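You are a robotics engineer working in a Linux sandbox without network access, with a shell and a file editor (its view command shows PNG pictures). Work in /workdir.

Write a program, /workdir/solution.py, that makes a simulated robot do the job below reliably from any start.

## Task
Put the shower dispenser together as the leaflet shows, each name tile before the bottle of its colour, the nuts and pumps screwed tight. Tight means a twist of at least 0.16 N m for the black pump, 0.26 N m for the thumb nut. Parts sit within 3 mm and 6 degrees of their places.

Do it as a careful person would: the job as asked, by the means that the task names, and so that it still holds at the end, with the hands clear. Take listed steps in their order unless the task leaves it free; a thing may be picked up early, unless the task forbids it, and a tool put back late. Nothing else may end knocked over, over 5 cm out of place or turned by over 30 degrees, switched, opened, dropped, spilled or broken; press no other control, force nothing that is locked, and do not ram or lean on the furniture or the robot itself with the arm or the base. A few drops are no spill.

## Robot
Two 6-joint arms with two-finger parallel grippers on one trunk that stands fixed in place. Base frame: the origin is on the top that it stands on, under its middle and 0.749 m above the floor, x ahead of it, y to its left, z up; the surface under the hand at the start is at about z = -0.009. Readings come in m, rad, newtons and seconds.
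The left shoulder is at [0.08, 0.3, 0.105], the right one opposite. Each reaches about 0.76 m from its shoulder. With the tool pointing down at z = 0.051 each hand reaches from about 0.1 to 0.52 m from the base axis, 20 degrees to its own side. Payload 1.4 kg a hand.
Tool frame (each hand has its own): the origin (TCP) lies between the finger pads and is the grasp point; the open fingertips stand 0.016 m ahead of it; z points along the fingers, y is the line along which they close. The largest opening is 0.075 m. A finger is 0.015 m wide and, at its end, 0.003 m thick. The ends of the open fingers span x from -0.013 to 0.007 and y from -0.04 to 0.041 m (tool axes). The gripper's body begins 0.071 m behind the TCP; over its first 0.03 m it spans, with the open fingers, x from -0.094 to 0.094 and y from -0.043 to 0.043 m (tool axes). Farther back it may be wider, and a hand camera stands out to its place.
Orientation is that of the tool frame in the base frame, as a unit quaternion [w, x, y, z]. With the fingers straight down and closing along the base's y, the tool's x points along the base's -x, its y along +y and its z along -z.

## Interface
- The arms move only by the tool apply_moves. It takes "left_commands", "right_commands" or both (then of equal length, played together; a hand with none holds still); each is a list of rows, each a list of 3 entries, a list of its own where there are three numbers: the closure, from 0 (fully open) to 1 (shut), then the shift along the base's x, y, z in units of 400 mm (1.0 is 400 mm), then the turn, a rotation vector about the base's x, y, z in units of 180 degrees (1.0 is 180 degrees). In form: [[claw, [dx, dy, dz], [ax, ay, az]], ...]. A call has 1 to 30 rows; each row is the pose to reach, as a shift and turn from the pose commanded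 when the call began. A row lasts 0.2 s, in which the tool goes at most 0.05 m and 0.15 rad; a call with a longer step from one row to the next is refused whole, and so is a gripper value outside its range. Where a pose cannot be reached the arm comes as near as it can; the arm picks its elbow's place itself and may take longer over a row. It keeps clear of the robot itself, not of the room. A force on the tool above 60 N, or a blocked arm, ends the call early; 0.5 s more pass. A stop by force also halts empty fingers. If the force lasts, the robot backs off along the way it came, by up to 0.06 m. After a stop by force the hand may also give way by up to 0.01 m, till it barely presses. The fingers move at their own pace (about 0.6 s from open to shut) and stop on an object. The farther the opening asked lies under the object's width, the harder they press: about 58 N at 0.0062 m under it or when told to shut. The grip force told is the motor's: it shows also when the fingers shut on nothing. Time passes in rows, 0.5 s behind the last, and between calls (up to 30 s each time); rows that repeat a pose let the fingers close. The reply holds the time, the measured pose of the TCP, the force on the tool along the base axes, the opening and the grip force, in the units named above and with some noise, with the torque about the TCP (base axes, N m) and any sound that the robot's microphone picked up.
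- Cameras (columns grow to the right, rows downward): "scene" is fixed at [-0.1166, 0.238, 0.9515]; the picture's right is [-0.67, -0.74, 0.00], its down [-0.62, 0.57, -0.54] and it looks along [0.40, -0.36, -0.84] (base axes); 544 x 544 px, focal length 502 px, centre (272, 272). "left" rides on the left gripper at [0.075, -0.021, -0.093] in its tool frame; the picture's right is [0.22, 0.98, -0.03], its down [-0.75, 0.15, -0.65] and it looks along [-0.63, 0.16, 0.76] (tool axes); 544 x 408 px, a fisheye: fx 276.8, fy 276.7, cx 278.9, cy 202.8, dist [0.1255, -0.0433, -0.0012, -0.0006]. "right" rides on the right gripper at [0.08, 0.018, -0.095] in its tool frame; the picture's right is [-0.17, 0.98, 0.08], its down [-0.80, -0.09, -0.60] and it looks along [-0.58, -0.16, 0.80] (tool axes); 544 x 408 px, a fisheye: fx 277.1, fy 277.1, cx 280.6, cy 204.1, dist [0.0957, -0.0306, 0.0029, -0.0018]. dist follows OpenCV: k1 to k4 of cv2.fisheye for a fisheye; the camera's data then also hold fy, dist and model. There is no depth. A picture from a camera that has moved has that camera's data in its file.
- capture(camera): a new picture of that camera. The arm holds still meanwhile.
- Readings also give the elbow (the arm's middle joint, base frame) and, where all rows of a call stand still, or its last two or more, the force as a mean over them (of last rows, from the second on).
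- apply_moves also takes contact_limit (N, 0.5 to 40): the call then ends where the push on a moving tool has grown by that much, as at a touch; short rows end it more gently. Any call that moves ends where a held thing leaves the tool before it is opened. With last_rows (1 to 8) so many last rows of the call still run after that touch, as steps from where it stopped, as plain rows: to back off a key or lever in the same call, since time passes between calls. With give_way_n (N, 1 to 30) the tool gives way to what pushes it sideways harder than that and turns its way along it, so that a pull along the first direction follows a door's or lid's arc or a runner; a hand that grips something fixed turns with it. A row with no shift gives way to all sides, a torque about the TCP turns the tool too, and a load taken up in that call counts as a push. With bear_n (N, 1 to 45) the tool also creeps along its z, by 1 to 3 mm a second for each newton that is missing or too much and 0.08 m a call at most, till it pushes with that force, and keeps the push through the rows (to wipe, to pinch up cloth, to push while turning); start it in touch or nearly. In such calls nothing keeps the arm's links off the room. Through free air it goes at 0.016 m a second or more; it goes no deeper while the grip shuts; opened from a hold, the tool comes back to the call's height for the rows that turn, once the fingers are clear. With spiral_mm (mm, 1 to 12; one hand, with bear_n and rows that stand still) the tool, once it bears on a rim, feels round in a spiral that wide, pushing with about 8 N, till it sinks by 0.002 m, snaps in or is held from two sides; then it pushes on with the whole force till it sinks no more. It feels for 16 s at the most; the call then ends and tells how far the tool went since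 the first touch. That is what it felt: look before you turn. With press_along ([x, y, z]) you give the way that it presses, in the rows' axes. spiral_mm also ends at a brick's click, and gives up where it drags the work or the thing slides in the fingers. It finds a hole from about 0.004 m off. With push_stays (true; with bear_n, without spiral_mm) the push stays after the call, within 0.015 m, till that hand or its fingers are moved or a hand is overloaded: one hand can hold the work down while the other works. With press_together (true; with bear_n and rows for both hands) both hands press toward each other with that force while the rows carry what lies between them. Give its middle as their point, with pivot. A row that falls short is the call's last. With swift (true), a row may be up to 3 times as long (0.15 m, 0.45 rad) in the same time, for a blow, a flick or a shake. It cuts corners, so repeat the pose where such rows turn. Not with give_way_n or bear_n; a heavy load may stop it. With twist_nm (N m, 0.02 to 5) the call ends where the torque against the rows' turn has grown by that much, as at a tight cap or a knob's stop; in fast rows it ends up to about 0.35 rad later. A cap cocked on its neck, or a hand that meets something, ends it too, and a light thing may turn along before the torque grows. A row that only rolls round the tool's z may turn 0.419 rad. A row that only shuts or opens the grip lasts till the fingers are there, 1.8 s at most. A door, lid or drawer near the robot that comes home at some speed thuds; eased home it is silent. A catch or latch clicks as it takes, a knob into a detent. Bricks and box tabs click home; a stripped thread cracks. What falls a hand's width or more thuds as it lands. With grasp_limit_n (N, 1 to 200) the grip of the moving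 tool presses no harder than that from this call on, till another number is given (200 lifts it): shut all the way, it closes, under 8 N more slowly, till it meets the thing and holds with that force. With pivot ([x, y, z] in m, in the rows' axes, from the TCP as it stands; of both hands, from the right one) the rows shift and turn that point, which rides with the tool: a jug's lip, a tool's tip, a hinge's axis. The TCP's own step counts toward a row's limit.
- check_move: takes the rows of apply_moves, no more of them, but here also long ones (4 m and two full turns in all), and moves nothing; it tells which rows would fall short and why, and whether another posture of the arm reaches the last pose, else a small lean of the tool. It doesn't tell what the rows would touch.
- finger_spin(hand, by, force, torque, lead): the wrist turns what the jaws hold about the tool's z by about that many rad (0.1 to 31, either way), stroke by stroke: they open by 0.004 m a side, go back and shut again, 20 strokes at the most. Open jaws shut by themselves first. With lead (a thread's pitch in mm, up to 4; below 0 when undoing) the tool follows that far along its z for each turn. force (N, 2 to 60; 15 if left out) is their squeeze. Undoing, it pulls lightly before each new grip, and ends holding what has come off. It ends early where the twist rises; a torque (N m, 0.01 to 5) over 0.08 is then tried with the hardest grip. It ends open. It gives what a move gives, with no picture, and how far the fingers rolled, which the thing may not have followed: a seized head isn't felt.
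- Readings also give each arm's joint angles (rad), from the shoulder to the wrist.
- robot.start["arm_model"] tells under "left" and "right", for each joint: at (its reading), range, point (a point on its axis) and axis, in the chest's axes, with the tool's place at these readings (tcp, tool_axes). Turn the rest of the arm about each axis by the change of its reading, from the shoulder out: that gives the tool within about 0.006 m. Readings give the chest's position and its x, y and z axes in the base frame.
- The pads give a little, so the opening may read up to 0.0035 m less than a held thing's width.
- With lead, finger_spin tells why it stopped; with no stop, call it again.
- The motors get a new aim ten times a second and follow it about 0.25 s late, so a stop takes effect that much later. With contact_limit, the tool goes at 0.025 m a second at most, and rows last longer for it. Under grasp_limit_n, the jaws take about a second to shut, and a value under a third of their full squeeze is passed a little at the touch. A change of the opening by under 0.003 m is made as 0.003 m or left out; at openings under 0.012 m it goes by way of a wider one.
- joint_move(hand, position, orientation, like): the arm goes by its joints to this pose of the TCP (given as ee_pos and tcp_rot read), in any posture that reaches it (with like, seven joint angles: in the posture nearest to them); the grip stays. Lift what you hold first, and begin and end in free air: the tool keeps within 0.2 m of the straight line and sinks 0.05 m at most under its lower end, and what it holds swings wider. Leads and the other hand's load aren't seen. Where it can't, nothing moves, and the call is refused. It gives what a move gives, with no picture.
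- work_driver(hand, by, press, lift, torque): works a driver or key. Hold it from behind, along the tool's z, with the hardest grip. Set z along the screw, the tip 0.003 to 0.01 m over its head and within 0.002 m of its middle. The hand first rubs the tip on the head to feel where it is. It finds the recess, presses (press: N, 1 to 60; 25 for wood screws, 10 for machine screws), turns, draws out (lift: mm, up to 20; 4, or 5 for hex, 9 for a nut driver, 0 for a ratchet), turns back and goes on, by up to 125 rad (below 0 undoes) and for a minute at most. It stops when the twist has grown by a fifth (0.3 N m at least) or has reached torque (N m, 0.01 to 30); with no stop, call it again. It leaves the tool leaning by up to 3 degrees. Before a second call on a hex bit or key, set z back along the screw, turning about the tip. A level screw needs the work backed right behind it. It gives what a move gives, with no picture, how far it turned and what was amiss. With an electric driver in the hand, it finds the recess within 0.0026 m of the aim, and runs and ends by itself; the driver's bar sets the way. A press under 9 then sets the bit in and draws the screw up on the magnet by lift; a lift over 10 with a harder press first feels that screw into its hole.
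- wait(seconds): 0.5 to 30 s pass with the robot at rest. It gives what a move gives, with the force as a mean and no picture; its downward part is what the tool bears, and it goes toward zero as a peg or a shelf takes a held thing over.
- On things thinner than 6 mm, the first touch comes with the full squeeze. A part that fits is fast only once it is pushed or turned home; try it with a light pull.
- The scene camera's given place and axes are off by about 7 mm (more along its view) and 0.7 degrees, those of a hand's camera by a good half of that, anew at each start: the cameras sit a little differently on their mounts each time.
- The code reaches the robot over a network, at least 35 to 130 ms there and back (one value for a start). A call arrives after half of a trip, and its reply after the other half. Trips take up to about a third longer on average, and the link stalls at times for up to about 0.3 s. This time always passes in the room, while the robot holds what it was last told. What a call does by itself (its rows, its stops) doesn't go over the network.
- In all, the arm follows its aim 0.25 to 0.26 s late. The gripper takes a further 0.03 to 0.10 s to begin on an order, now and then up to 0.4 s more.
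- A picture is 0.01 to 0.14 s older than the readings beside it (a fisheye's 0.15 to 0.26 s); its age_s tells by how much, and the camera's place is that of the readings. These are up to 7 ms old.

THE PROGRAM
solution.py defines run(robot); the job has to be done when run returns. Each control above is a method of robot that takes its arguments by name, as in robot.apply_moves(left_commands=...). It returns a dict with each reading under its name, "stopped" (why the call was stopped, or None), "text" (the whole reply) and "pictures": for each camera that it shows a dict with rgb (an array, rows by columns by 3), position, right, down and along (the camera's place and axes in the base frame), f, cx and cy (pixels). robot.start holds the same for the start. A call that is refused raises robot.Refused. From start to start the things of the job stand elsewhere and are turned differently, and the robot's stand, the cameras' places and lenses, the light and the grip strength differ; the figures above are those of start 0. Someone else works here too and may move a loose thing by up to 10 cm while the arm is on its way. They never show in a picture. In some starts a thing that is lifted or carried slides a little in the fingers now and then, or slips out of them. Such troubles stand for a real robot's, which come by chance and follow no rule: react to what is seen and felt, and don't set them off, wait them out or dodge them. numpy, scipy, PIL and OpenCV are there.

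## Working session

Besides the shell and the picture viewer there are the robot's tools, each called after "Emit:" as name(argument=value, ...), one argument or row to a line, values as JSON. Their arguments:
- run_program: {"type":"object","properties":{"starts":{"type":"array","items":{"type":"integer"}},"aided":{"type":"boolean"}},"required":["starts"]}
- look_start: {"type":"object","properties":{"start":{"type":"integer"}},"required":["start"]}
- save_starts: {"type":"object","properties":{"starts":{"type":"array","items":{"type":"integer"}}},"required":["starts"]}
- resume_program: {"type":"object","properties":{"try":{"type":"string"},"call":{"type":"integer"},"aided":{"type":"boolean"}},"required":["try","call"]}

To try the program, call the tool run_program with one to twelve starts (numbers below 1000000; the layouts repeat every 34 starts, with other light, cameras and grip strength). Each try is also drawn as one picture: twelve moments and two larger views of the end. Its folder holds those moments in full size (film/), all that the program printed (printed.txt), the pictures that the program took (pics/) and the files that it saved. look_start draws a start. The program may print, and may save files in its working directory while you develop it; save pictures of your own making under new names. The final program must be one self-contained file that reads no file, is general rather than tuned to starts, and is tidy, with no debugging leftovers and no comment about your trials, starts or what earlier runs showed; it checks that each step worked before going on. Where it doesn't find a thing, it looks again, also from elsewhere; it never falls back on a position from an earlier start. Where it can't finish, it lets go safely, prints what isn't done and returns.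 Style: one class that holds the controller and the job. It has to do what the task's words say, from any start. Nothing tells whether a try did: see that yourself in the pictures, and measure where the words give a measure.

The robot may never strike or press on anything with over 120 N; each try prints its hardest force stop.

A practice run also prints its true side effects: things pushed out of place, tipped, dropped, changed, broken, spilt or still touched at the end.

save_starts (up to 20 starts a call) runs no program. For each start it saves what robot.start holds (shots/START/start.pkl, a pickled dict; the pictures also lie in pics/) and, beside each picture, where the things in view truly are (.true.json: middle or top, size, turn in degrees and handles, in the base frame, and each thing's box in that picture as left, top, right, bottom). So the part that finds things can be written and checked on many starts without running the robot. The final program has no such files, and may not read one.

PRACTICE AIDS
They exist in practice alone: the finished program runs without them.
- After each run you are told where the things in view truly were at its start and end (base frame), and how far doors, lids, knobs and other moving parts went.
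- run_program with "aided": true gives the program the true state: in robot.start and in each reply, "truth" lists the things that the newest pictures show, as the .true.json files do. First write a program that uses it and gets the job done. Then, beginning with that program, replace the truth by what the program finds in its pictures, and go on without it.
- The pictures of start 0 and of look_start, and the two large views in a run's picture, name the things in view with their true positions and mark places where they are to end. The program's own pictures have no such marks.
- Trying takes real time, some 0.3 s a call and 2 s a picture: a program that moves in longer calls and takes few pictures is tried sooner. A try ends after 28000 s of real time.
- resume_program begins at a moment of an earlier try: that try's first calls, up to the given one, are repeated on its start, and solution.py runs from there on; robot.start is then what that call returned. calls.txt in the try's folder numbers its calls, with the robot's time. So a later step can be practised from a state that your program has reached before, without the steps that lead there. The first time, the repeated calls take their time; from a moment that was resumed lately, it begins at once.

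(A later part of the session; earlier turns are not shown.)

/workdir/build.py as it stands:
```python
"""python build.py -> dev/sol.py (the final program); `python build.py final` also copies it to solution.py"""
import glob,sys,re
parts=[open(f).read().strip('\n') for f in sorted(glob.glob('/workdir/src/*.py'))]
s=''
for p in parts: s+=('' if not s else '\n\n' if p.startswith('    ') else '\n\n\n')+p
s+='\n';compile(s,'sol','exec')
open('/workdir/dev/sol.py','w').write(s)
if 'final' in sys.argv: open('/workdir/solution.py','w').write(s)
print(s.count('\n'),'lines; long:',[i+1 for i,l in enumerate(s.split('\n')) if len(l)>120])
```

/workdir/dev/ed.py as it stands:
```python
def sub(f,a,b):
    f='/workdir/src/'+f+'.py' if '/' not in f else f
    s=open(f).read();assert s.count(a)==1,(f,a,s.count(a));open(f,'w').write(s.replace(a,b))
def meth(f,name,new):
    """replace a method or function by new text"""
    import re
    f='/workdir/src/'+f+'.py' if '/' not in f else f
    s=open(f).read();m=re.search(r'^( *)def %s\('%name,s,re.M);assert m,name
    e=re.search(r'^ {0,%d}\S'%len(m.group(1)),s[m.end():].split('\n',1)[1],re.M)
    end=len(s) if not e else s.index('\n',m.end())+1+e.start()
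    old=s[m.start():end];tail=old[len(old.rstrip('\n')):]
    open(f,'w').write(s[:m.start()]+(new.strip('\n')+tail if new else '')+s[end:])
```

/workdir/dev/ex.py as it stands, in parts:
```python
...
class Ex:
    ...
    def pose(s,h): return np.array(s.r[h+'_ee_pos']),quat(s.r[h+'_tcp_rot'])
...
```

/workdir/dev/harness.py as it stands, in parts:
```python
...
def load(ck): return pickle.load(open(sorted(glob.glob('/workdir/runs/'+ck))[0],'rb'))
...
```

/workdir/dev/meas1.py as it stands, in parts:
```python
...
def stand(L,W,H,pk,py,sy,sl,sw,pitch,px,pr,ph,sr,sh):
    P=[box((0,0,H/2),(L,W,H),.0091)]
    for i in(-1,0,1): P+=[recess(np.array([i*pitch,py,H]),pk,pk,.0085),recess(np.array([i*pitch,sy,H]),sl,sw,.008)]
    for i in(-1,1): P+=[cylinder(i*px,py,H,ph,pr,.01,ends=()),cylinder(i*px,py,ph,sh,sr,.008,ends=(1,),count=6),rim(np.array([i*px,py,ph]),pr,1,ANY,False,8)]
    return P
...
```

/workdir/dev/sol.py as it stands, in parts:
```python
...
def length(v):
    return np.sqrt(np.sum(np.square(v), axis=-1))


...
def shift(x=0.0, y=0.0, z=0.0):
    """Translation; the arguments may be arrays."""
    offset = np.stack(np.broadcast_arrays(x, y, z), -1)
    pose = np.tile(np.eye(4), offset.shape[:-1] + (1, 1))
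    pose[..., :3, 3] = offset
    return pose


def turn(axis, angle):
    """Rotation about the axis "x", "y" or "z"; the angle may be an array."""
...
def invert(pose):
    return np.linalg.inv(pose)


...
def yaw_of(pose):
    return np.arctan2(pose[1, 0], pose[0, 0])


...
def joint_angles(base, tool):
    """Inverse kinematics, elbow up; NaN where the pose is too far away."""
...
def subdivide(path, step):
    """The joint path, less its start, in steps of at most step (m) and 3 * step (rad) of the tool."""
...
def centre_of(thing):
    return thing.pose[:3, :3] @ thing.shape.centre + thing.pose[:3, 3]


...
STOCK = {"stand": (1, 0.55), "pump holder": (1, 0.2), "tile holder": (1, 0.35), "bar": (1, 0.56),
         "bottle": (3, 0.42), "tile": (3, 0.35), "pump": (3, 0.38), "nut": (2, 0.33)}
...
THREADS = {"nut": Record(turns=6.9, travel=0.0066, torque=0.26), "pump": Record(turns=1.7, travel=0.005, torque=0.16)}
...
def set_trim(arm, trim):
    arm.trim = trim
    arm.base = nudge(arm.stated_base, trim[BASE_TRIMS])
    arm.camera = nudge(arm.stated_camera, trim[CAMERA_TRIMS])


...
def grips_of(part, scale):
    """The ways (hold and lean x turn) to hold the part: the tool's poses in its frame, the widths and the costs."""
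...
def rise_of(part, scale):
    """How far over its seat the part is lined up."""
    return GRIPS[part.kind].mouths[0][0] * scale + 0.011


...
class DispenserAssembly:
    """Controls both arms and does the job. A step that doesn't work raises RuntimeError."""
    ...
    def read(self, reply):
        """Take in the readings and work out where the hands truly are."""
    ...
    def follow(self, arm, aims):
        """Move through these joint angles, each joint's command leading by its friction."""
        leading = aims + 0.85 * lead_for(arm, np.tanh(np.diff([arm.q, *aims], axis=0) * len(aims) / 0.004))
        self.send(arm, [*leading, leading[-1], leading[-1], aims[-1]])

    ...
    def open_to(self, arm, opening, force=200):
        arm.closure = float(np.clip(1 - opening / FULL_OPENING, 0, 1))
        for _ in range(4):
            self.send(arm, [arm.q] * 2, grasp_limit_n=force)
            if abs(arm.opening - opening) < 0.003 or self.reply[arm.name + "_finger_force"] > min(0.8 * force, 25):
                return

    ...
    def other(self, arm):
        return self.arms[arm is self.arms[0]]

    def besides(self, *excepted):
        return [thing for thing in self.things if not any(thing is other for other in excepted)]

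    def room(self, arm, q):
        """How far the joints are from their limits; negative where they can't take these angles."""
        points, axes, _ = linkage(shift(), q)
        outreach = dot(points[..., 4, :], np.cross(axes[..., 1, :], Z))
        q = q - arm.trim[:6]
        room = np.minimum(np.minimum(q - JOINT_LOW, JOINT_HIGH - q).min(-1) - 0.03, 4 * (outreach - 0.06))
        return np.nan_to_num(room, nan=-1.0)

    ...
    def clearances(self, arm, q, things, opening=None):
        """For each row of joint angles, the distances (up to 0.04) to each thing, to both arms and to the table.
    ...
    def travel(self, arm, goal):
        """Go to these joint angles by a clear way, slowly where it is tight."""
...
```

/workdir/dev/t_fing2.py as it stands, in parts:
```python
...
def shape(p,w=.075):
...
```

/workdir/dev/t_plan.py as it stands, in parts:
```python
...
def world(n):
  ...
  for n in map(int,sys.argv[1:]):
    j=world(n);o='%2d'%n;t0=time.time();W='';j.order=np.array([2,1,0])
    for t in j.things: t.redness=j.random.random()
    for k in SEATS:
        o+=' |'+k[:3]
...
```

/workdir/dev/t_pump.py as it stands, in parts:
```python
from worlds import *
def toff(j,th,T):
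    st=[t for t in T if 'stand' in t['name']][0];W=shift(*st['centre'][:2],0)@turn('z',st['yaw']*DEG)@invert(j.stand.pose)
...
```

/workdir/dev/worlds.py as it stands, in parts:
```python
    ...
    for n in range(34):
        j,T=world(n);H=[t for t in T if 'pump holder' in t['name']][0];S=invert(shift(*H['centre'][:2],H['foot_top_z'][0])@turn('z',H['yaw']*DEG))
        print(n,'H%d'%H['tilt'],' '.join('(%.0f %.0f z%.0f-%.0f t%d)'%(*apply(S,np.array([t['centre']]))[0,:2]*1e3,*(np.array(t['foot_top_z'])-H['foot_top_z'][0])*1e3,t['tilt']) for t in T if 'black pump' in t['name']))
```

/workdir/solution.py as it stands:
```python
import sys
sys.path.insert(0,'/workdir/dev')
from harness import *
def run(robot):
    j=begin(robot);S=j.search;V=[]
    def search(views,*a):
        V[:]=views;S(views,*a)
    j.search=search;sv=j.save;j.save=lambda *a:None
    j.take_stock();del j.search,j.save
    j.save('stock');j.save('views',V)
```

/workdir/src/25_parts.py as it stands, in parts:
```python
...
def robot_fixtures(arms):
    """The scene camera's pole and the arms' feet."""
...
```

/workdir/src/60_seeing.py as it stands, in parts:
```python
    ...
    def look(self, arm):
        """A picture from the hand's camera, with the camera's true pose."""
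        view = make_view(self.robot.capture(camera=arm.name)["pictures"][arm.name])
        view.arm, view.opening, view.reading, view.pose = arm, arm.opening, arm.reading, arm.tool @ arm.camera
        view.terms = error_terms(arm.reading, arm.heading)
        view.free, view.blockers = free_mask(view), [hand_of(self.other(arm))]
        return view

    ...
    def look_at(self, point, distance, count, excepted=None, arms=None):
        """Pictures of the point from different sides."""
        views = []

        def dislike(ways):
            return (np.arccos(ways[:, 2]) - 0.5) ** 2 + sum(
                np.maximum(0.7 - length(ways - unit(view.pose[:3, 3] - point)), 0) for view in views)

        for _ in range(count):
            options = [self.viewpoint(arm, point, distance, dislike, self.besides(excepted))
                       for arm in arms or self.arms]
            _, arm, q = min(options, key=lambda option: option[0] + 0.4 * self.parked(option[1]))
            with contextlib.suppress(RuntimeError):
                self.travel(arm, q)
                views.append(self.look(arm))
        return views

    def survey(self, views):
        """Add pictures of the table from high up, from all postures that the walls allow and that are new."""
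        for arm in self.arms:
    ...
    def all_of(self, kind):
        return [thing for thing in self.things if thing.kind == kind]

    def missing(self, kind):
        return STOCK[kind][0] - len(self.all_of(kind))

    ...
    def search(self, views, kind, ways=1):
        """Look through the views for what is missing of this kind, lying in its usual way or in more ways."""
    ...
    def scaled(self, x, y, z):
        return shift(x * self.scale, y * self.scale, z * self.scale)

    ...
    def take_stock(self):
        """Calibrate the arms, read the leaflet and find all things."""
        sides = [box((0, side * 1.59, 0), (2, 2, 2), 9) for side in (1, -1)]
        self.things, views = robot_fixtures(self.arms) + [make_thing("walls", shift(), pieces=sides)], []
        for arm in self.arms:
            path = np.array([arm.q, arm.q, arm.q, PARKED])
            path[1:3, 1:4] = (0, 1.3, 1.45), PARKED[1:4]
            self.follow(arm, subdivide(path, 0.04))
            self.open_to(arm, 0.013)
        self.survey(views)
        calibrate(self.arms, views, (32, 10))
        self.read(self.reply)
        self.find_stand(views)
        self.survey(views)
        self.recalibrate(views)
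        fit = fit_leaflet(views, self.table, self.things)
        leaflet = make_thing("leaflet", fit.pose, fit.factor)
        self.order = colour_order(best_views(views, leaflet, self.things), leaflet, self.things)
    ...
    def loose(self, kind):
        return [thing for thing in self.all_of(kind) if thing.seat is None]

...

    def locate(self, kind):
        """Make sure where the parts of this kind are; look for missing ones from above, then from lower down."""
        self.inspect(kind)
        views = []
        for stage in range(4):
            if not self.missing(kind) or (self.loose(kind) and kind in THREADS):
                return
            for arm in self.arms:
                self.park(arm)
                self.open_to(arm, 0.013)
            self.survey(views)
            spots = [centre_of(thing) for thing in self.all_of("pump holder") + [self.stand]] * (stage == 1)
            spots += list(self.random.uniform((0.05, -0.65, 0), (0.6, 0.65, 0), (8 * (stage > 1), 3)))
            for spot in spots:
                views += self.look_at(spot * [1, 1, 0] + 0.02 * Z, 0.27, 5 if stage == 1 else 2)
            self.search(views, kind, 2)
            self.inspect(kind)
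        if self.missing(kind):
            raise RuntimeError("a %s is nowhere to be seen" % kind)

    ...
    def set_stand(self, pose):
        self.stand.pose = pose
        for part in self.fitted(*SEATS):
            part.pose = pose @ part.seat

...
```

```bash
cd /workdir/dev && python - <<'E'
from ed import *
meth('60_seeing','inspect','''
    def inspect(self, kind, views):
        """Look closely at the loose parts of this kind whose poses are in doubt, and forget those that aren't there."""
        for part in self.loose(kind):
            if not part.inspected:
                close = self.look_at(centre_of(part), 0.14 + part.shape.radius, 3, part)
                part.inspected = self.refit(close, part, (0.008, 0.004, 0.002)) > 0.9 * STOCK[kind][1]
                if not part.inspected:
                    self.things = self.besides(part)
                    views += close
''')
meth('60_seeing','locate','''
    def locate(self, kind):
        """Make sure where the parts of this kind are; seek missing ones nearby, then from above, then from low down."""
        views = []
        self.inspect(kind, views)
        for stage in range(not views, 5):
            if not self.missing(kind) or (stage and self.loose(kind) and kind in THREADS):
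                return
            if stage:
                self.survey(views)
            spots = [centre_of(thing) for thing in self.all_of("pump holder") + [self.stand]] * (stage == 2)
            spots += list(self.random.uniform((0.05, -0.65, 0), (0.6, 0.65, 0), (8 * (stage > 2), 3)))
            for spot in spots:
                views += self.look_at(spot * [1, 1, 0] + 0.02 * Z, 0.27, 5 if stage == 2 else 2)
            self.search(views, kind, 2)
            self.inspect(kind, views)
        if self.missing(kind):
            raise RuntimeError("a %s is nowhere to be seen" % kind)
''')
sub('60_seeing','''                        self.travel(arm, q)
                        views.append(self.look(arm))

    def refit''','''                        self.travel(arm, q)
                        if arm.opening > 0.016:
                            self.open_to(arm, 0.013)
                        views.append(self.look(arm))

    def refit''')
sub('60_seeing','''            self.follow(arm, subdivide(path, 0.04))
            self.open_to(arm, 0.013)
''','''            self.follow(arm, subdivide(path, 0.04))
''')
s=open('t_plan.py').read()
s='from worlds import *\n'+s[s.index('def why'):]
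s=s.replace("j=world(n);","j,T=world(n);").replace(";j.order=np.array([2,1,0])","").replace("    for t in j.things: t.redness=j.random.random()\n","")
open('t_plan.py','w').write(s)
E
cd .. && python build.py && cd dev && (python t_plan.py $(seq 0 16) > /tmp/a.txt & python t_plan.py $(seq 17 33) > /tmp/b.txt; wait; cat /tmp/a.txt /tmp/b.txt)
```

```text
1757 lines; long: []
 0 |bot r1 r2 l2 |bar r6 |nut r2(5) r8(6) |pum r2(5) r3(6) r6* r2(5) |til l2 linf linf 25s 
     tile take [0.26 0.01][24, 30] fit [ 0.29 -0.32][0, 0] none[0, 6]
     tile take [0.26 0.09][21, 31] fit [ 0.28 -0.24][0, 0] none[0, 12]
 1 |bot l1 l1 r3 |bar l5 |nut r2(6) linf(5) |pum r15* l2(6) r8* l3(5) r15* l4(5) |til l2 l2 l5 16s 
     nut take [ 0.15 -0.33][0, 0] -pump[0, 1] none[0, 1] fit [0.3  0.14][161, 42]
 2 |bot l1 r2 l3 |bar l5 |nut r2(6) r3(6) |pum r2(6) r2(6) r4(6) |til l3 l6* l2 l6* l2 13s 
 3 |bot r1 l1 l3 |bar r6 |nut l2(6) r3(6) |pum r4(6) r3(7) r13* r2(6) |til l2 l4 l7 12s 
 4 |bot l1 l2 l8* l2 |bar l6 |nut l2(6) l2(6) |pum r2(5) l2(5) linf(7) |til l2 l2 linf 16s 
     pump take [0.48 0.3 ][38, 0] fit [0.36 0.28][17, 0]
     tile take [0.32 0.61][27, 0] fit [0.31 0.29][0, 0] none[12, 0]
 5 |bot l1 l2 l4 |bar r5 |nut l3(6) r3(5) |pum r3(6) l3(6) r11* r2(7) |til l2 l3 l2 9s 
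 6 |bot l1 l1 l1 |bar l5 |nut l2(5) l2(6) |pum r4(6) r7* l3(7) linf(5) |til l4 l4 l4 12s 
     pump take [0.43 0.12][0, 0] -stand[2, 1] none[61, 19] fit [0.32 0.16][64, 4]
 7 |bot l1 l2 l6 |bar l5 |nut l2(6) l3(6) |pum l2(9) r2(6) r13* l3(7) |til l2 l5 linf 14s 
     tile take [0.34 0.6 ][21, 0] fit [0.31 0.31][0, 0] none[12, 0]
 8 |bot r2 r2 r6 |bar r6 |nut r2(6) r3(6) |pum r2(6) r6* l3(6) linf(21) |til r2 r2 linf 19s 
     pump take [ 0.2  -0.48][0, 126] fit [ 0.37 -0.29][2, 9]
     tile take [0.28 0.19][18, 8] fit [ 0.32 -0.29][0, 0] -robot[0, 1] none[0, 13]
 9 |bot r1 r2 l4 |bar r5 |nut r2(6) l5(6) |pum r3(6) r10* r4(6) |til r2 l3 l6* l2 9s 
10 |bot l2 l3 l2 |bar linf |nut r2(6) l3(6) |pum l3(6) l12* r2(6) l14* l4(9) |til l2 l2 linf 16s 
     bar take [0.21 0.24][28, 4] fit [0.35 0.24][0, 0] none[0, 0]
     tile take [0.17 0.58][28, 0] fit [0.28 0.31][0, 0] none[9, 0]
11 |bot r1 r2 l2 |bar r5 |nut r2(6) r3(6) |pum r2(5) r3(6) r6* l3(5) |til r2 r3 linf 11s 
     tile take [0.25 0.09][42, 13] fit [ 0.32 -0.29][0, 0] none[0, 12]
12 |bot l1 l2 |bar r5 |nut r2(5) r4(6) |pum r2(5) r2(12) r14* r2(6) |til l4 l9 linf 11s 
     tile take [0.16 0.34][0, 0] none[0, 0] fit [ 0.25 -0.12][14, 14]
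13 |bot r1 l2 r2 |bar r6 |nut r2(6) r8* r2(6) |pum r7* l3(6) r17* l3(6) linf(5) |til l2 r2 l6* r2 27s 
     pump take [ 0.3  -0.56][0, 52] fit [ 0.36 -0.07][53, 13]
14 |bot r1 r1 l2 |bar r5 |nut r2(6) r3(6) |pum r6* l1(6) r2(6) linf(25) |til r3 r3 linf 13s 
     pump take [ 0.19 -0.41][0, 3] fit [ 0.35 -0.29][4, 9]
     tile take [0.32 0.06][16, 24] fit [ 0.29 -0.29][0, 0] none[0, 9]
15 |bot r1 l2 l4 |bar r6 |nut r2(7) r3(6) |pum r3(5) r3(6) r6* r2(6) |til l2 l5* l2 l6* r2 14s 
16 |bot l1 l1 l2 |bar linf |nut l2(5) l3(6) |pum l2(7) r8* l2(6) r20* l3(16) |til l3 l3 l3 12s 
     bar take [0.17 0.26][0, 0] none[0, 0] fit [0.33 0.2 ][14, 0]
17 |bot l1 r2 r2 |bar l6 |nut r2(6) r3(6) |pum r3(6) r3(7) r17* l4(6) |til l2 r3 linf 12s 
     tile take [0.27 0.15][24, 21] fit [ 0.25 -0.27][0, 0] none[0, 6]
18 |bot r1 r4 r4 |bar r7 |nut r3(6) r5(6) |pum r3(6) r4(11) r4(6) |til l2 l3 r3 6s 
19 |bot l1 l2 l3 |bar linf |nut l2(6) l2(6) |pum r3(10) l3(8) r12* l4(11) |til l2 linf linf 17s 
     bar take [0.19 0.29][14, 0] fit [0.32 0.3 ][0, 0] none[0, 0]
     tile take [0.19 0.67][24, 0] fit [0.26 0.29][0, 0] none[6, 0]
     tile take [0.2  0.59][27, 0] fit [0.25 0.37][0, 0] none[6, 0]
20 |bot l1 l2 l2 |bar l6 |nut l2(6) r2(6) |pum r3(5) l4(6) linf(8) |til l5 l6* l2 linf 21s 
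     pump take [ 0.18 -0.19][39, 54] fit [0.37 0.29][12, 0]
     tile take [0.15 0.57][36, 0] fit [0.3  0.23][0, 0] -robot[2, 0] none[14, 0]
21 |bot l1 l1 l2 |bar l5 |nut r2(6) l3(6) |pum l2(6) l7* r2(5) r7* r1(6) |til l3 l4 l5 13s 
22 |bot r1 l2 r3 |bar r6 |nut r3(6) r4(6) |pum r2(6) r15* r2(6) linf(23) |til l3 r3 r3 12s 
     pump take [ 0.34 -0.69][0, 29] fit [ 0.37 -0.28][4, 8]
23 |bot r1 l1 r4 |bar r5 |nut r2(6) r3(6) |pum r2(6) r2(6) r9* r3(6) |til l3 r3 l6* l2 11s 
24 |bot r1 r3 r3 |bar r10 |nut r2(6) r3(6) |pum r3(6) r7* r2(6) r7* r3(6) |til r2 r3 linf 17s 
     tile take [0.29 0.07][18, 27] fit [ 0.31 -0.31][0, 0] -bar[0, 1] none[0, 12]
25 |bot l1 l1 l3 |bar r6 |nut l2(6) r3(6) |pum l2(6) r2(5) linf(6) |til l2 l2 l6* r2 12s 
     pump take [ 0.57 -0.11][0, 0] -pump holder[10, 61] none[10, 62] fit [0.32 0.21][35, 0]
26 |bot r1 r1 l5* r2 |bar r5 |nut r2(6) r2(6) |pum r3(6) r9* l2(6) r16* r3(8) |til r3 linf linf 23s 
     tile take [0.19 0.01][27, 9] fit [ 0.28 -0.31][0, 0] none[0, 9]
     tile take [0.18 0.08][24, 12] fit [ 0.27 -0.24][0, 0] none[0, 10]
27 |bot l1 l2 l3 |bar l5 |nut l2(6) r2(6) |pum l2(7) r3(6) r4(5) |til l3 l5 l8* l2 9s 
28 |bot r1 r1 r2 |bar r5 |nut r2(6) r3(6) |pum r2(5) r4(10) linf(11) |til l3 l3 l6* r2 11s 
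     pump take [ 0.55 -0.46][0, 0] -pump holder[0, 52] none[0, 54] fit [ 0.34 -0.23][6, 14]
29 |bot l1 l2 l2 |bar r7 |nut r2(6) l2(6) |pum r11* r2(6) r16* r2(6) r3(5) |til l2 l6* l2 l8* l2 18s 
30 |bot l1 l1 l2 |bar r5 |nut l2(6) r3(6) |pum r5* r2(6) r9* r1(6) r2(12) |til l6* l2 l6* l2 l6* l2 26s 
31 |bot r2 l4 r6* r2 |bar r6 |nut r2(6) linf(6) |pum r3(5) r4(6) r8* r3(6) |til r2 l6* r2 linf 20s 
     nut take [ 0.2  -0.45][0, 0] -pump[0, 147] none[0, 163] fit [ 0.34 -0.05][80, 88]
     tile take [0.27 0.16][24, 15] fit [ 0.29 -0.28][0, 0] -bar[0, 1] none[0, 12]
32 |bot l1 r1 l3 |bar r5 |nut r2(5) r4(6) |pum l6* l2(5) r6* r2(9) r16* r2(6) |til l2 l6* l2 l6* l2 18s 
33 |bot l1 l1 linf |bar l5 |nut r2(6) l2(6) |pum r2(6) r6* r2(6) r6* r2(6) |til l2 l2 l6* l2 17s 
     bottle take [0.17 0.33][0, 0] -left[0, 2] none[0, 0] fit [ 0.34 -0.04][10, 16]
```

```bash
cd /workdir/dev && cat > t_why.py <<'E'
from worlds import *
def detail(j,part,pose,rise,top=5):
    G,W,L=grips_of(part,j.scale);back=GRIPS[part.kind].back;R=[];things=j.besides(part);names=[t.kind for t in things]+['other','own','table']
    for arm in j.arms:
        for w,a in np.argwhere(np.isfinite(L)):
            P=pose@G[w,a]
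            if abs(P[2,1])>.7 or P[2,2]>0: continue
            st=np.array([P@shift(z=-back*n/2) for n in range(3)]+[shift(z=rise/n)@P for n in(1,2)]);q=joint_angles(arm.base,st);room=j.room(arm,q)
            if room.min()<-.3: continue
            c=j.clearances(arm,q,things,W[w,a]+SPARE);s,k=np.unravel_index(c.argmin(),c.shape)
            R.append((min(room.min()/6,c.min()),'%s way%d lean%.0f turn%d room %.3f@%d q%s clear %.1f %s@%d'%(arm.name[0],w,np.arctan2(-(turn('z',-GRIPS[part.kind].turns[a]*DEG)@G[w,a])[0,2],-G[w,a][2,2])/DEG,a,room.min(),room.argmin(),q[room.argmin()].round(2),c.min()*1e3,names[k],s)))
    for _,x in sorted(R,reverse=True)[:top]: print('   ',x)
def fill(j,*kinds):
    for k in kinds:
        for p,s in zip(j.all_of(k),SEATS[k]): p.seat=j.scaled(*s)
    j.set_stand(j.stand.pose)
if __name__=='__main__':
    for n in(10,19):
        j,T=world(n);fill(j,'bottle');p=j.all_of('bar')[0];print(n,'bar fit',j.scale,j.arms[0].trim[:6]/DEG,j.arms[0].base[:3,3]);detail(j,p,j.stand.pose@j.scaled(*SEATS['bar'][0]),rise_of(p,j.scale))
    j,T=world(16);fill(j,'bottle');p=j.all_of('bar')[0];print(16,'bar take',yaw_of(p.pose)/DEG);detail(j,p,p.pose,LIFT)
    j,T=world(33);p=min(j.all_of('bottle'),key=lambda p:length(p.pose[:2,3]-[.17,.33]));print(33,'bottle take',p.pose[:2,3],j.arms[0].base[:3,3]);detail(j,p,p.pose,LIFT)
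    j,T=world(12);p=min(j.all_of('tile'),key=lambda p:length(p.pose[:2,3]-[.16,.34]));print(12,'tile take',p.pose[:2,3],yaw_of(p.pose)/DEG,j.arms[0].base[:3,3]);detail(j,p,p.pose,LIFT)
    for n,c in((25,(.57,-.11)),(28,(.55,-.46)),(6,(.43,.12))):
        j,T=world(n);fill(j,'bottle','bar','nut');p=min(j.all_of('pump'),key=lambda p:length(p.pose[:2,3]-c));print(n,'pump take',(invert((j.all_of('pump holder')[0] if n>6 else j.stand).pose)@p.pose)[:3].T.round(3).tolist());detail(j,p,p.pose,LIFT)
E
python t_why.py
```

```text
10 bar fit 1.0804563061503984 [-0.037  0.204 -0.628 -5.879 -0.279 -1.618] [0.044 0.298 0.109]
    l way7 lean30 turn1 room 0.007@3 q[ 0.22  0.12  1.69  1.4   0.52 -1.45] clear 0.9 bottle@0
    l way8 lean40 turn1 room 0.002@2 q[ 0.36  0.2   1.75  1.4   0.67 -1.26] clear 0.9 bottle@0
    l way16 lean30 turn1 room -0.009@3 q[ 0.22  0.12  1.68  1.41  0.52 -1.45] clear 1.7 bottle@0
    l way17 lean40 turn1 room -0.014@2 q[ 0.37  0.2   1.74  1.42  0.67 -1.25] clear 1.4 bottle@0
    l way6 lean20 turn1 room -0.018@3 q[ 0.14  0.1   1.63  1.42  0.35 -1.55] clear 0.9 bottle@0
19 bar fit 1.0800611272514402 [-0.081  0.265 -0.099 -1.765 -0.08   5.149] [0.058 0.297 0.113]
    l way5 lean10 turn1 room -0.004@3 q[ 0.28 -0.02  1.72  1.48  0.17 -1.41] clear 0.9 bottle@0
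    l way4 lean-10 turn0 room -0.008@3 q[-0.04 -0.02  1.67  1.48  0.17  1.41] clear 0.9 bottle@0
    l way6 lean20 turn1 room -0.008@3 q[ 0.38  0.02  1.75  1.48  0.33 -1.29] clear 0.9 bottle@0
    l way0 lean-0 turn0 room -0.016@3 q[-0.15  0.01  1.66  1.49  0.    1.3 ] clear 1.3 bottle@0
    l way0 lean-0 turn1 room -0.016@3 q[ 0.17 -0.03  1.69  1.49 -0.   -1.52] clear 1.3 bottle@0
16 bar take -90.88225510371947
    l way15 lean20 turn0 room 0.287@2 q[-0.98 -0.19  2.39  1.23 -0.18  0.58] clear -2.2 own@3
    l way6 lean20 turn0 room 0.302@2 q[-0.98 -0.18  2.4   1.22 -0.18  0.58] clear -2.7 own@3
    l way16 lean30 turn0 room 0.255@2 q[-1.07  0.02  2.33  1.27 -0.24  0.47] clear -5.1 own@4
    l way7 lean30 turn0 room 0.270@2 q[-1.06  0.02  2.34  1.25 -0.24  0.47] clear -5.3 own@1
    l way17 lean40 turn0 room 0.211@2 q[-1.12  0.22  2.26  1.31 -0.28  0.37] clear -9.4 own@0
33 bottle take [0.169 0.326] [0.06  0.303 0.111]
    l way24 lean60 turn1 room -0.047@2 q[ 1.36  0.35  2.22  1.56  0.42 -0.28] clear -7.9 own@3
    l way36 lean45 turn3 room 0.049@2 q[-0.76  0.16  2.23  1.47 -0.35  0.39] clear -8.3 own@3
    l way23 lean45 turn3 room -0.038@2 q[-0.76  0.12  2.18  1.55 -0.35  0.39] clear -8.4 own@0
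    r way2 lean-70 turn1 room 0.859@2 q[ 1.21  0.61  1.57 -0.18 -0.62 -0.23] clear -8.5 other@0
    l way36 lean45 turn1 room 0.069@2 q[ 1.3   0.1   2.3   1.45  0.38 -0.43] clear -9.3 own@3
12 tile take [0.162 0.338] 90.80031287537157 [0.053 0.298 0.104]
    l way37 lean35 turn1 room 0.037@2 q[ 0.16  0.27  2.02  1.47 -0.08  0.12] clear -12.1 own@3
    l way23 lean35 turn1 room 0.043@2 q[ 0.16  0.26  2.04  1.46 -0.08  0.12] clear -13.1 own@3
    l way10 lean45 turn1 room -0.012@2 q[ 0.15  0.45  1.97  1.52 -0.09  0.09] clear -13.4 bottle@2
    l way9 lean35 turn1 room 0.066@2 q[ 0.16  0.27  2.05  1.44 -0.08  0.12] clear -13.9 own@0
    l way24 lean45 turn1 room -0.034@2 q[ 0.15  0.44  1.95  1.54 -0.09  0.09] clear -14.6 bottle@2
25 pump take [[-0.851, -0.317, -0.419], [-0.433, -0.03, 0.901], [-0.298, 0.948, -0.112], [0.061, -0.014, 0.024]]
    r way60 lean84 turn7 room 0.455@3 q[ 0.18  0.98  0.79  0.96 -0.41  0.49] clear -2.4 pump holder@0
    r way60 lean84 turn6 room 0.710@3 q[ 0.13  0.9   1.04  0.71 -0.62  0.52] clear -6.1 pump holder@0
    r way74 lean60 turn9 room 0.536@3 q[0.33 0.92 0.87 0.77 0.22 0.51] clear -6.3 pump holder@0
    r way74 lean60 turn8 room 0.804@3 q[0.27 0.8  1.14 0.52 0.03 0.56] clear -11.2 pump holder@0
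    l way25 lean48 turn13 room 1.018@3 q[-0.58  0.85  1.35 -0.1   0.2  -0.73] clear -11.8 pump holder@0
28 pump take [[0.341, -0.919, -0.197], [-0.096, -0.242, 0.965], [-0.935, -0.311, -0.171], [-0.008, -0.049, 0.017]]
    r way49 lean-130 turn22 room 0.010@2 q[-0.1   1.08  0.54  1.49  0.59  0.91] clear -12.5 leaflet@2
    r way79 lean130 turn12 room 0.261@0 q[-0.04  0.36  2.25 -0.25  0.26 -1.8 ] clear -14.2 pump holder@3
    r way77 lean100 turn10 room -0.069@2 q[-0.23  0.43  1.59  0.88 -0.17 -2.13] clear -14.3 pump holder@4
    r way79 lean130 turn8 room 0.035@0 q[ 0.03  0.65  1.56  0.82  0.52 -2.03] clear -14.3 pump holder@0
    r way67 lean-100 turn25 room 0.477@2 q[-0.39  0.65  1.25  1.03 -0.21  0.85] clear -14.7 pump holder@4
6 pump take [[-0.939, -0.191, -0.287], [-0.317, 0.152, 0.936], [-0.135, 0.97, -0.203], [-0.025, 0.12, 0.02]]
    l way19 lean-100 turn24 room 0.174@2 q[-0.37  0.77  1.02  1.4   0.01 -0.63] clear -0.7 bar@0
    l way19 lean-100 turn23 room 0.409@2 q[-0.29  0.61  1.31  1.16  0.18 -0.59] clear -1.1 bar@0
    l way51 lean-100 turn22 room 0.676@2 q[-0.25  0.34  1.73  0.89  0.35 -0.63] clear -1.4 bar@0
    l way67 lean-100 turn24 room 0.289@2 q[-0.5   0.48  1.43  1.28  0.01 -0.76] clear -2.4 stand@0
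    l way68 lean-84 turn24 room 0.004@2 q[-0.41  0.75  1.1   1.57  0.18 -0.65] clear -2.9 stand@0
```

```bash
cd /workdir; sed -n 1,60p runs/030_start1/solution.py
```

```text
import sys
sys.path.insert(0,'/workdir/dev')
from harness import *
def run(robot):
    j=DispenserAssembly(robot);rng=np.random.default_rng(int(abs(robot.start['left_ee_pos'][0])*1e4));D=[]
    j.things=robot_fixtures(j.arms)
    def rows(arm,qs):
        o=tool_pose(arm.stated_base,arm.command)
        return [[arm.closure,(s[:3]/.4).tolist(),(s[3:]/np.pi).tolist()] for s in (gap(o,p) for p in tool_pose(arm.stated_base,np.array(qs)))]
    def both(f,**kw):
        Q=[f(a) for a in j.arms];j.read(robot.apply_moves(**{a.name+'_commands':rows(a,q) for a,q in zip(j.arms,Q) if q is not None},**kw))
        for a,q in zip(j.arms,Q):
            if q is not None: a.command=a.reading if j.reply['stopped'] else q[-1]
    def goto(qs):
        P=[np.linspace(a.command,q,max(len(subdivide([b.command,r],.04)) for b,r in zip(j.arms,qs))+1)[1:] for a,q in zip(j.arms,qs)]
        for i in range(0,len(P[0]),30): both(lambda a:P[a is j.arms[1]][i:i+30])
    sg=np.array([1,1,-1,1,1,1])
    def dither(amps=np.linspace(1.6,.7,8),rep=2):
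        both(lambda a:[a.command+sg*DEAD_BAND*x*(-1)**i for i,x in enumerate(amps) for _ in range(rep)]+[a.command]);return [(a.reading-a.command)/DEG for a in j.arms]
    for a in j.arms:
        set_trim(a,0*TRIM_MEAN+np.r_[np.zeros(10),1e-9,np.zeros(14)]);a.closure=.5
    j.things=robot_fixtures(j.arms)
    goto([np.r_[a.command[0],0,1.3,1.45,a.command[4:]] for a in j.arms]);goto([PARKED]*2)
    # self collision map
    for rep in range(12):
        arm=j.arms[rep%2];oth=j.other(arm)
        qo=PARKED if rep<6 else np.array([-oth.side*rng.uniform(.3,.9),rng.uniform(-.3,.3),rng.uniform(1.1,1.4),rng.uniform(.3,1),rng.uniform(-.8,.8),rng.uniform(-1.5,1.5)])
        goto([PARKED if a is arm else qo for a in j.arms]);n=0
        while n<28:
            q=rng.uniform(JOINT_LOW+.1,JOINT_HIGH-.1,(300,6));T=tool_pose(arm.base,q)
            q=q[(T[:,2,2]<.1)&(T[:,2,3]>0)&(T[:,2,3]<.35)&(T[:,0,3]>-.1)&(j.room(arm,q)>0)]
            if not len(q): continue
            c=j.clearances(arm,q,j.things);cc=c[:,:-1].min(1) if rep<6 else c[:,-2]
            for g in q[(cc<0)&(cc>-.02)&(c[:,-1]>-.01)][:3]:
                path=subdivide([PARKED,np.r_[g[0]*.5,0,1.3,1,g[4:]*.5],g,g+.1*(g-np.r_[g[0]*.5,0,1.3,1,g[4:]*.5])],.004)
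                path=path[np.logical_and.accumulate(j.room(arm,path)>0)]
                k=np.flatnonzero(j.clearances(arm,path,j.things)[:,:-1].min(1)<0)
                if not len(k) or k[0]<60: continue
                k=k[0];idx=np.r_[np.linspace(0,k-36,10)[1:].astype(int),np.arange(k-32,k+9,2)];idx=idx[idx<len(path)]
                try: r=robot.check_move(**{arm.name+'_commands':rows(arm,path[idx])});D.append(('map',arm.name,path[idx],oth.reading,r['text']))
                except robot.Refused as e: print(e)
                n+=1
    print(D[0][-1]);print(D[1][-1])
    goto([PARKED]*2)
    A=np.array([-.2,.1,1.25,1.3,0,0]);B=np.array([0,-.5,2.3,0.1,.2,.1]);C=np.array([0,.3,1.2,.6,-.3,.4]);mir=np.array([-1,1,1,1,-1,-1])
    L=j.arms[0];only=lambda qs:(lambda a:qs if a is L else None)
    goto([A,A*mir]);print('base',dither()[0]);print('base',dither()[0])
    for k in range(2):
        both(only([A+[0,0,0,x,0,0] for x in(.1,.2,.3,.35)]));print(j.reply['text'].split('\n')[0][:200]);goto([A,A*mir]);print('desync',dither()[0])
        t=j.reply['clock'];want=L.reading
        try:
            r=robot.joint_move(hand='left',position=j.reply['left_ee_pos'],orientation=j.reply['left_tcp_rot']);j.read(r);L.command=want;print('jm',r['clock']-t,(L.reading-want)/DEG,r['text'][:150])
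        except robot.Refused as e: print(e)
        goto([A,A*mir]);print('after jm',dither()[0])
    for k in range(2):
        both(only([A+[0,0,0,0,0,x] for x in np.arange(1,8)*.11]),twist_nm=.02);print(j.reply['stopped']);goto([A,A*mir]);print('after twist',dither())
    for k in range(2):
        both(only([A+[0,-x,0,0,0,0] for x in np.arange(1,6)*.005]),contact_limit=.5);print(j.reply['stopped']);goto([A,A*mir]);print('after touch',dither())
    for a in j.arms:
        want=a.reading;j.read(robot.joint_move(hand=a.name,position=j.reply[a.name+'_ee_pos'],orientation=j.reply[a.name+'_tcp_rot']));a.command=want
```

```bash
cd /workdir/dev && cat > t_self.py <<'E'
from worlds import *
import re
class R: pass
r=R();r.start=pickle.load(open('/workdir/shots/1/start.pkl','rb'));j=DispenserAssembly(r)
for a in j.arms: set_trim(a,0*TRIM_MEAN);a.opening=.0375
j.things=robot_fixtures(j.arms);names=['pole','rod','footL','footR','other','own'];O={}
for s in(1,9,11):
  for d in pickle.load(open('/workdir/runs/030_start%d/d.pkl'%s,'rb')):
    if d[0]!='map': continue
    _,nm,path,oq,text=d;arm=j.arms[nm=='right'];j.other(arm).q=oq;c=j.clearances(arm,path,j.things)[:,:-1]
    if not O: print(text[:300])
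    m=re.search(r'[Rr]ows? (\d+)',text);k=int(m.group(1))-1 if m and ('body' in text or 'other arm' in text) else None
    if k is not None and k<10: continue
    x=c[k] if k is not None else c.min(0)
    O.setdefault(names[x.argmin()]+(' stop' if k is not None else ' pass'),[]).append(round(x.min()*1e3))
for k in sorted(O): print(k,sorted(O[k]))
E
python t_self.py
```

```text
every row is in reach
footL pass [-20, -14, -9]
footL stop [-23, -14, -14, -8, -6, -5, -4, -3, -2, -1, 2, 2, 4, 5, 5, 9, 11, 23]
footR pass [-16]
footR stop [-29, -19, -15, -13, -13, -11, -10, -7, -5, -4, 10, 11, 16]
other pass [-50, -49, -49, -48, -47, -47, -46, -46, -46, -46, -46, -45, -45, -45, -45, -44, -44, -44, -44, -43, -43, -42, -42, -42, -42, -42, -41, -41, -41, -41, -41, -41, -41, -40, -40, -40, -39, -38, -38, -38, -38, -38, -37, -37, -37, -37, -37, -36, -36, -36, -36, -36, -35, -35, -35, -35, -35, -34, -34, -33, -33, -33, -33, -32, -32, -32, -32, -32, -32, -31, -31, -31, -30, -30, -29, -29, -29, -28, -28, -28, -28, -28, -27, -27, -27, -27, -27, -27, -27, -27, -26, -26, -26, -26, -26, -26, -25, -25, -25, -24, -24, -24, -24, -24, -24, -24, -23, -23, -23, -23, -22, -22, -21, -21, -21, -20, -20, -20, -19, -19, -19, -19, -19, -19, -18, -18, -18, -17, -17, -17, -17, -16, -16, -16]
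other stop [-51, -51, -51, -51, -50, -49, -48, -47, -46, -45, -45, -44, -43, -43, -41, -41, -41, -41, -41, -40, -40, -39, -39, -39, -38, -38, -38, -38, -38, -38, -37, -37, -37, -37, -37, -37, -37, -37, -37, -37, -36, -36, -36, -36, -36, -35, -35, -35, -35, -35, -35, -35, -35, -35, -35, -35, -34, -34, -34, -34, -34, -33, -33, -33, -33, -33, -33, -33, -33, -33, -32, -32, -32, -32, -32, -32, -32, -32, -31, -31, -31, -31, -31, -31, -31, -31, -31, -31, -31, -31, -31, -31, -31, -31, -31, -31, -31, -30, -30, -30, -30, -30, -30, -30, -30, -30, -30, -30, -30, -30, -30, -29, -29, -29, -29, -29, -29, -29, -29, -29, -29, -29, -28, -28, -28, -28, -28, -28, -28, -28, -28, -28, -28, -28, -28, -28, -28, -28, -28, -28, -28, -28, -27, -27, -27, -27, -27, -27, -27, -27, -27, -27, -27, -27, -27, -27, -27, -26, -26, -26, -26, -26, -26, -26, -26, -26, -26, -26, -26, -26, -26, -25, -25, -25, -25, -25, -25, -25, -25, -25, -25, -25, -25, -25, -24, -24, -24, -24, -24, -24, -24, -24, -24, -24, -24, -24, -24, -24, -23, -23, -23, -23, -23, -23, -23, -23, -23, -23, -23, -23, -23, -23, -23, -23, -23, -23, -23, -23, -22, -22, -22, -22, -22, -22, -22, -22, -22, -22, -22, -22, -22, -22, -22, -22, -22, -21, -21, -21, -21, -21, -21, -21, -21, -21, -21, -21, -21, -21, -21, -21, -21, -21, -20, -20, -20, -20, -20, -20, -20, -20, -20, -20, -20, -20, -20, -20, -20, -20, -20, -20, -20, -19, -19, -19, -19, -19, -19, -19, -19, -18, -18, -18, -18, -18, -18, -18, -18, -18, -18, -18, -18, -18, -18, -18, -18, -17, -17, -17, -17, -17, -17, -17, -17, -17, -17, -17, -17, -17, -17, -17, -17, -16, -16, -16, -16, -16, -16, -16, -16, -16, -16, -16, -16, -16, -16, -16, -15, -15, -15, -15, -15, -15, -15, -14, -14, -14, -14, -14, -14, -14, -14, -13, -13, -13, -13, -13, -13, -13, -12, -12, -12, -12, -12, -12, -12, -12, -12, -12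, -11, -11, -11, -11, -10, -10, -9, -9, -9, -9, -8, -8, -8, -8, -8, -8, -7, -7, -6, -6, -5, -5, -5, -5, -4, -4, -4, -4, -4, -3, -3, -3, -3, -2, -2, -2, -2, -1, -1, -1, -1, -1, 0, 1, 1, 2, 2, 2, 3, 3, 4, 4, 5, 5, 5]
own pass [-40, -35, -34, -33, -30, -29, -29, -29, -28, -27, -26, -26, -25, -24, -24, -23, -23, -23, -23, -22, -22, -21, -21, -20, -20, -19, -19, -19, -18, -17, -15]
own stop [-33, -31, -31, -30, -30, -29, -29, -29, -29, -28, -28, -28, -28, -28, -28, -27, -26, -26, -26, -26, -26, -26, -25, -25, -25, -25, -25, -25, -25, -25, -25, -25, -24, -24, -24, -24, -24, -24, -24, -24, -24, -24, -24, -23, -23, -23, -23, -22, -22, -22, -22, -22, -22, -22, -22, -22, -22, -21, -21, -21, -21, -21, -21, -21, -21, -21, -20, -20, -20, -20, -20, -20, -20, -20, -20, -20, -20, -20, -19, -19, -19, -19, -19, -19, -19, -19, -19, -19, -19, -19, -19, -19, -19, -18, -18, -18, -18, -18, -18, -18, -18, -17, -17, -17, -17, -17, -16, -16, -16, -16, -15, -15, -15, -15, -14, -14, -14, -14, -13, -13, -13, -13, -12, -12, -12, -12, -12, -12, -12, -11, -11, -11, -11, -10, -10, -9, -9, -9, -9, -9, -8, -8, -8, -8, -7, -7, -6, -6, -6, -6, -5, -3, -3, -2, -1, 0, 2, 5, 6, 7, 7, 9, 10, 12, 16]
pole pass [-25, -24, -22, -21, -21, -20, -19, -19, -18, -17, -17, -16, -16, -16, -16, -14, -14, -14, -14, -14, -14, -13, -13, -12, -12, -12, -12, -12, -11, -11, -11, -10, -8, -8, -7, -7, -6, -4, -3, -2, -1]
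pole stop [-19, -18, -17, -17, -13, -13, -12, -11, -7, -7, 5, 13, 17, 20]
rod pass [-26, -21, -20, -19, -18, -18, -17, -17, -16, -16, -15, -15, -14, -14, -13, -13, -12, -11, -11, -11, -10, -10, -10, -9, -9, -8, -8, -8, -7, -7, -7, -6, -6, -5, -5, -4, -4, -2, -2, -2, -1]
rod stop [-30, -29, -28, -27, -27, -26, -26, -25, -25, -24, -24, -24, -23, -22, -22, -22, -22, -21, -21, -20, -20, -20, -20, -20, -19, -19, -19, -19, -19, -19, -18, -18, -18, -18, -18, -18, -18, -18, -18, -17, -17, -17, -17, -17, -17, -17, -17, -17, -17, -17, -16, -16, -16, -16, -16, -16, -15, -15, -15, -15, -15, -15, -15, -15, -15, -14, -14, -14, -14, -14, -13, -13, -13, -13, -13, -13, -13, -12, -12, -12, -12, -12, -12, -12, -12, -12, -11, -11, -11, -11, -11, -11, -11, -11, -11, -10, -10, -10, -10, -10, -10, -9, -8, -8, -8, -8, -7, -7, -6, -6, -6, -1, -1, 0, 4, 6, 7, 11]
```

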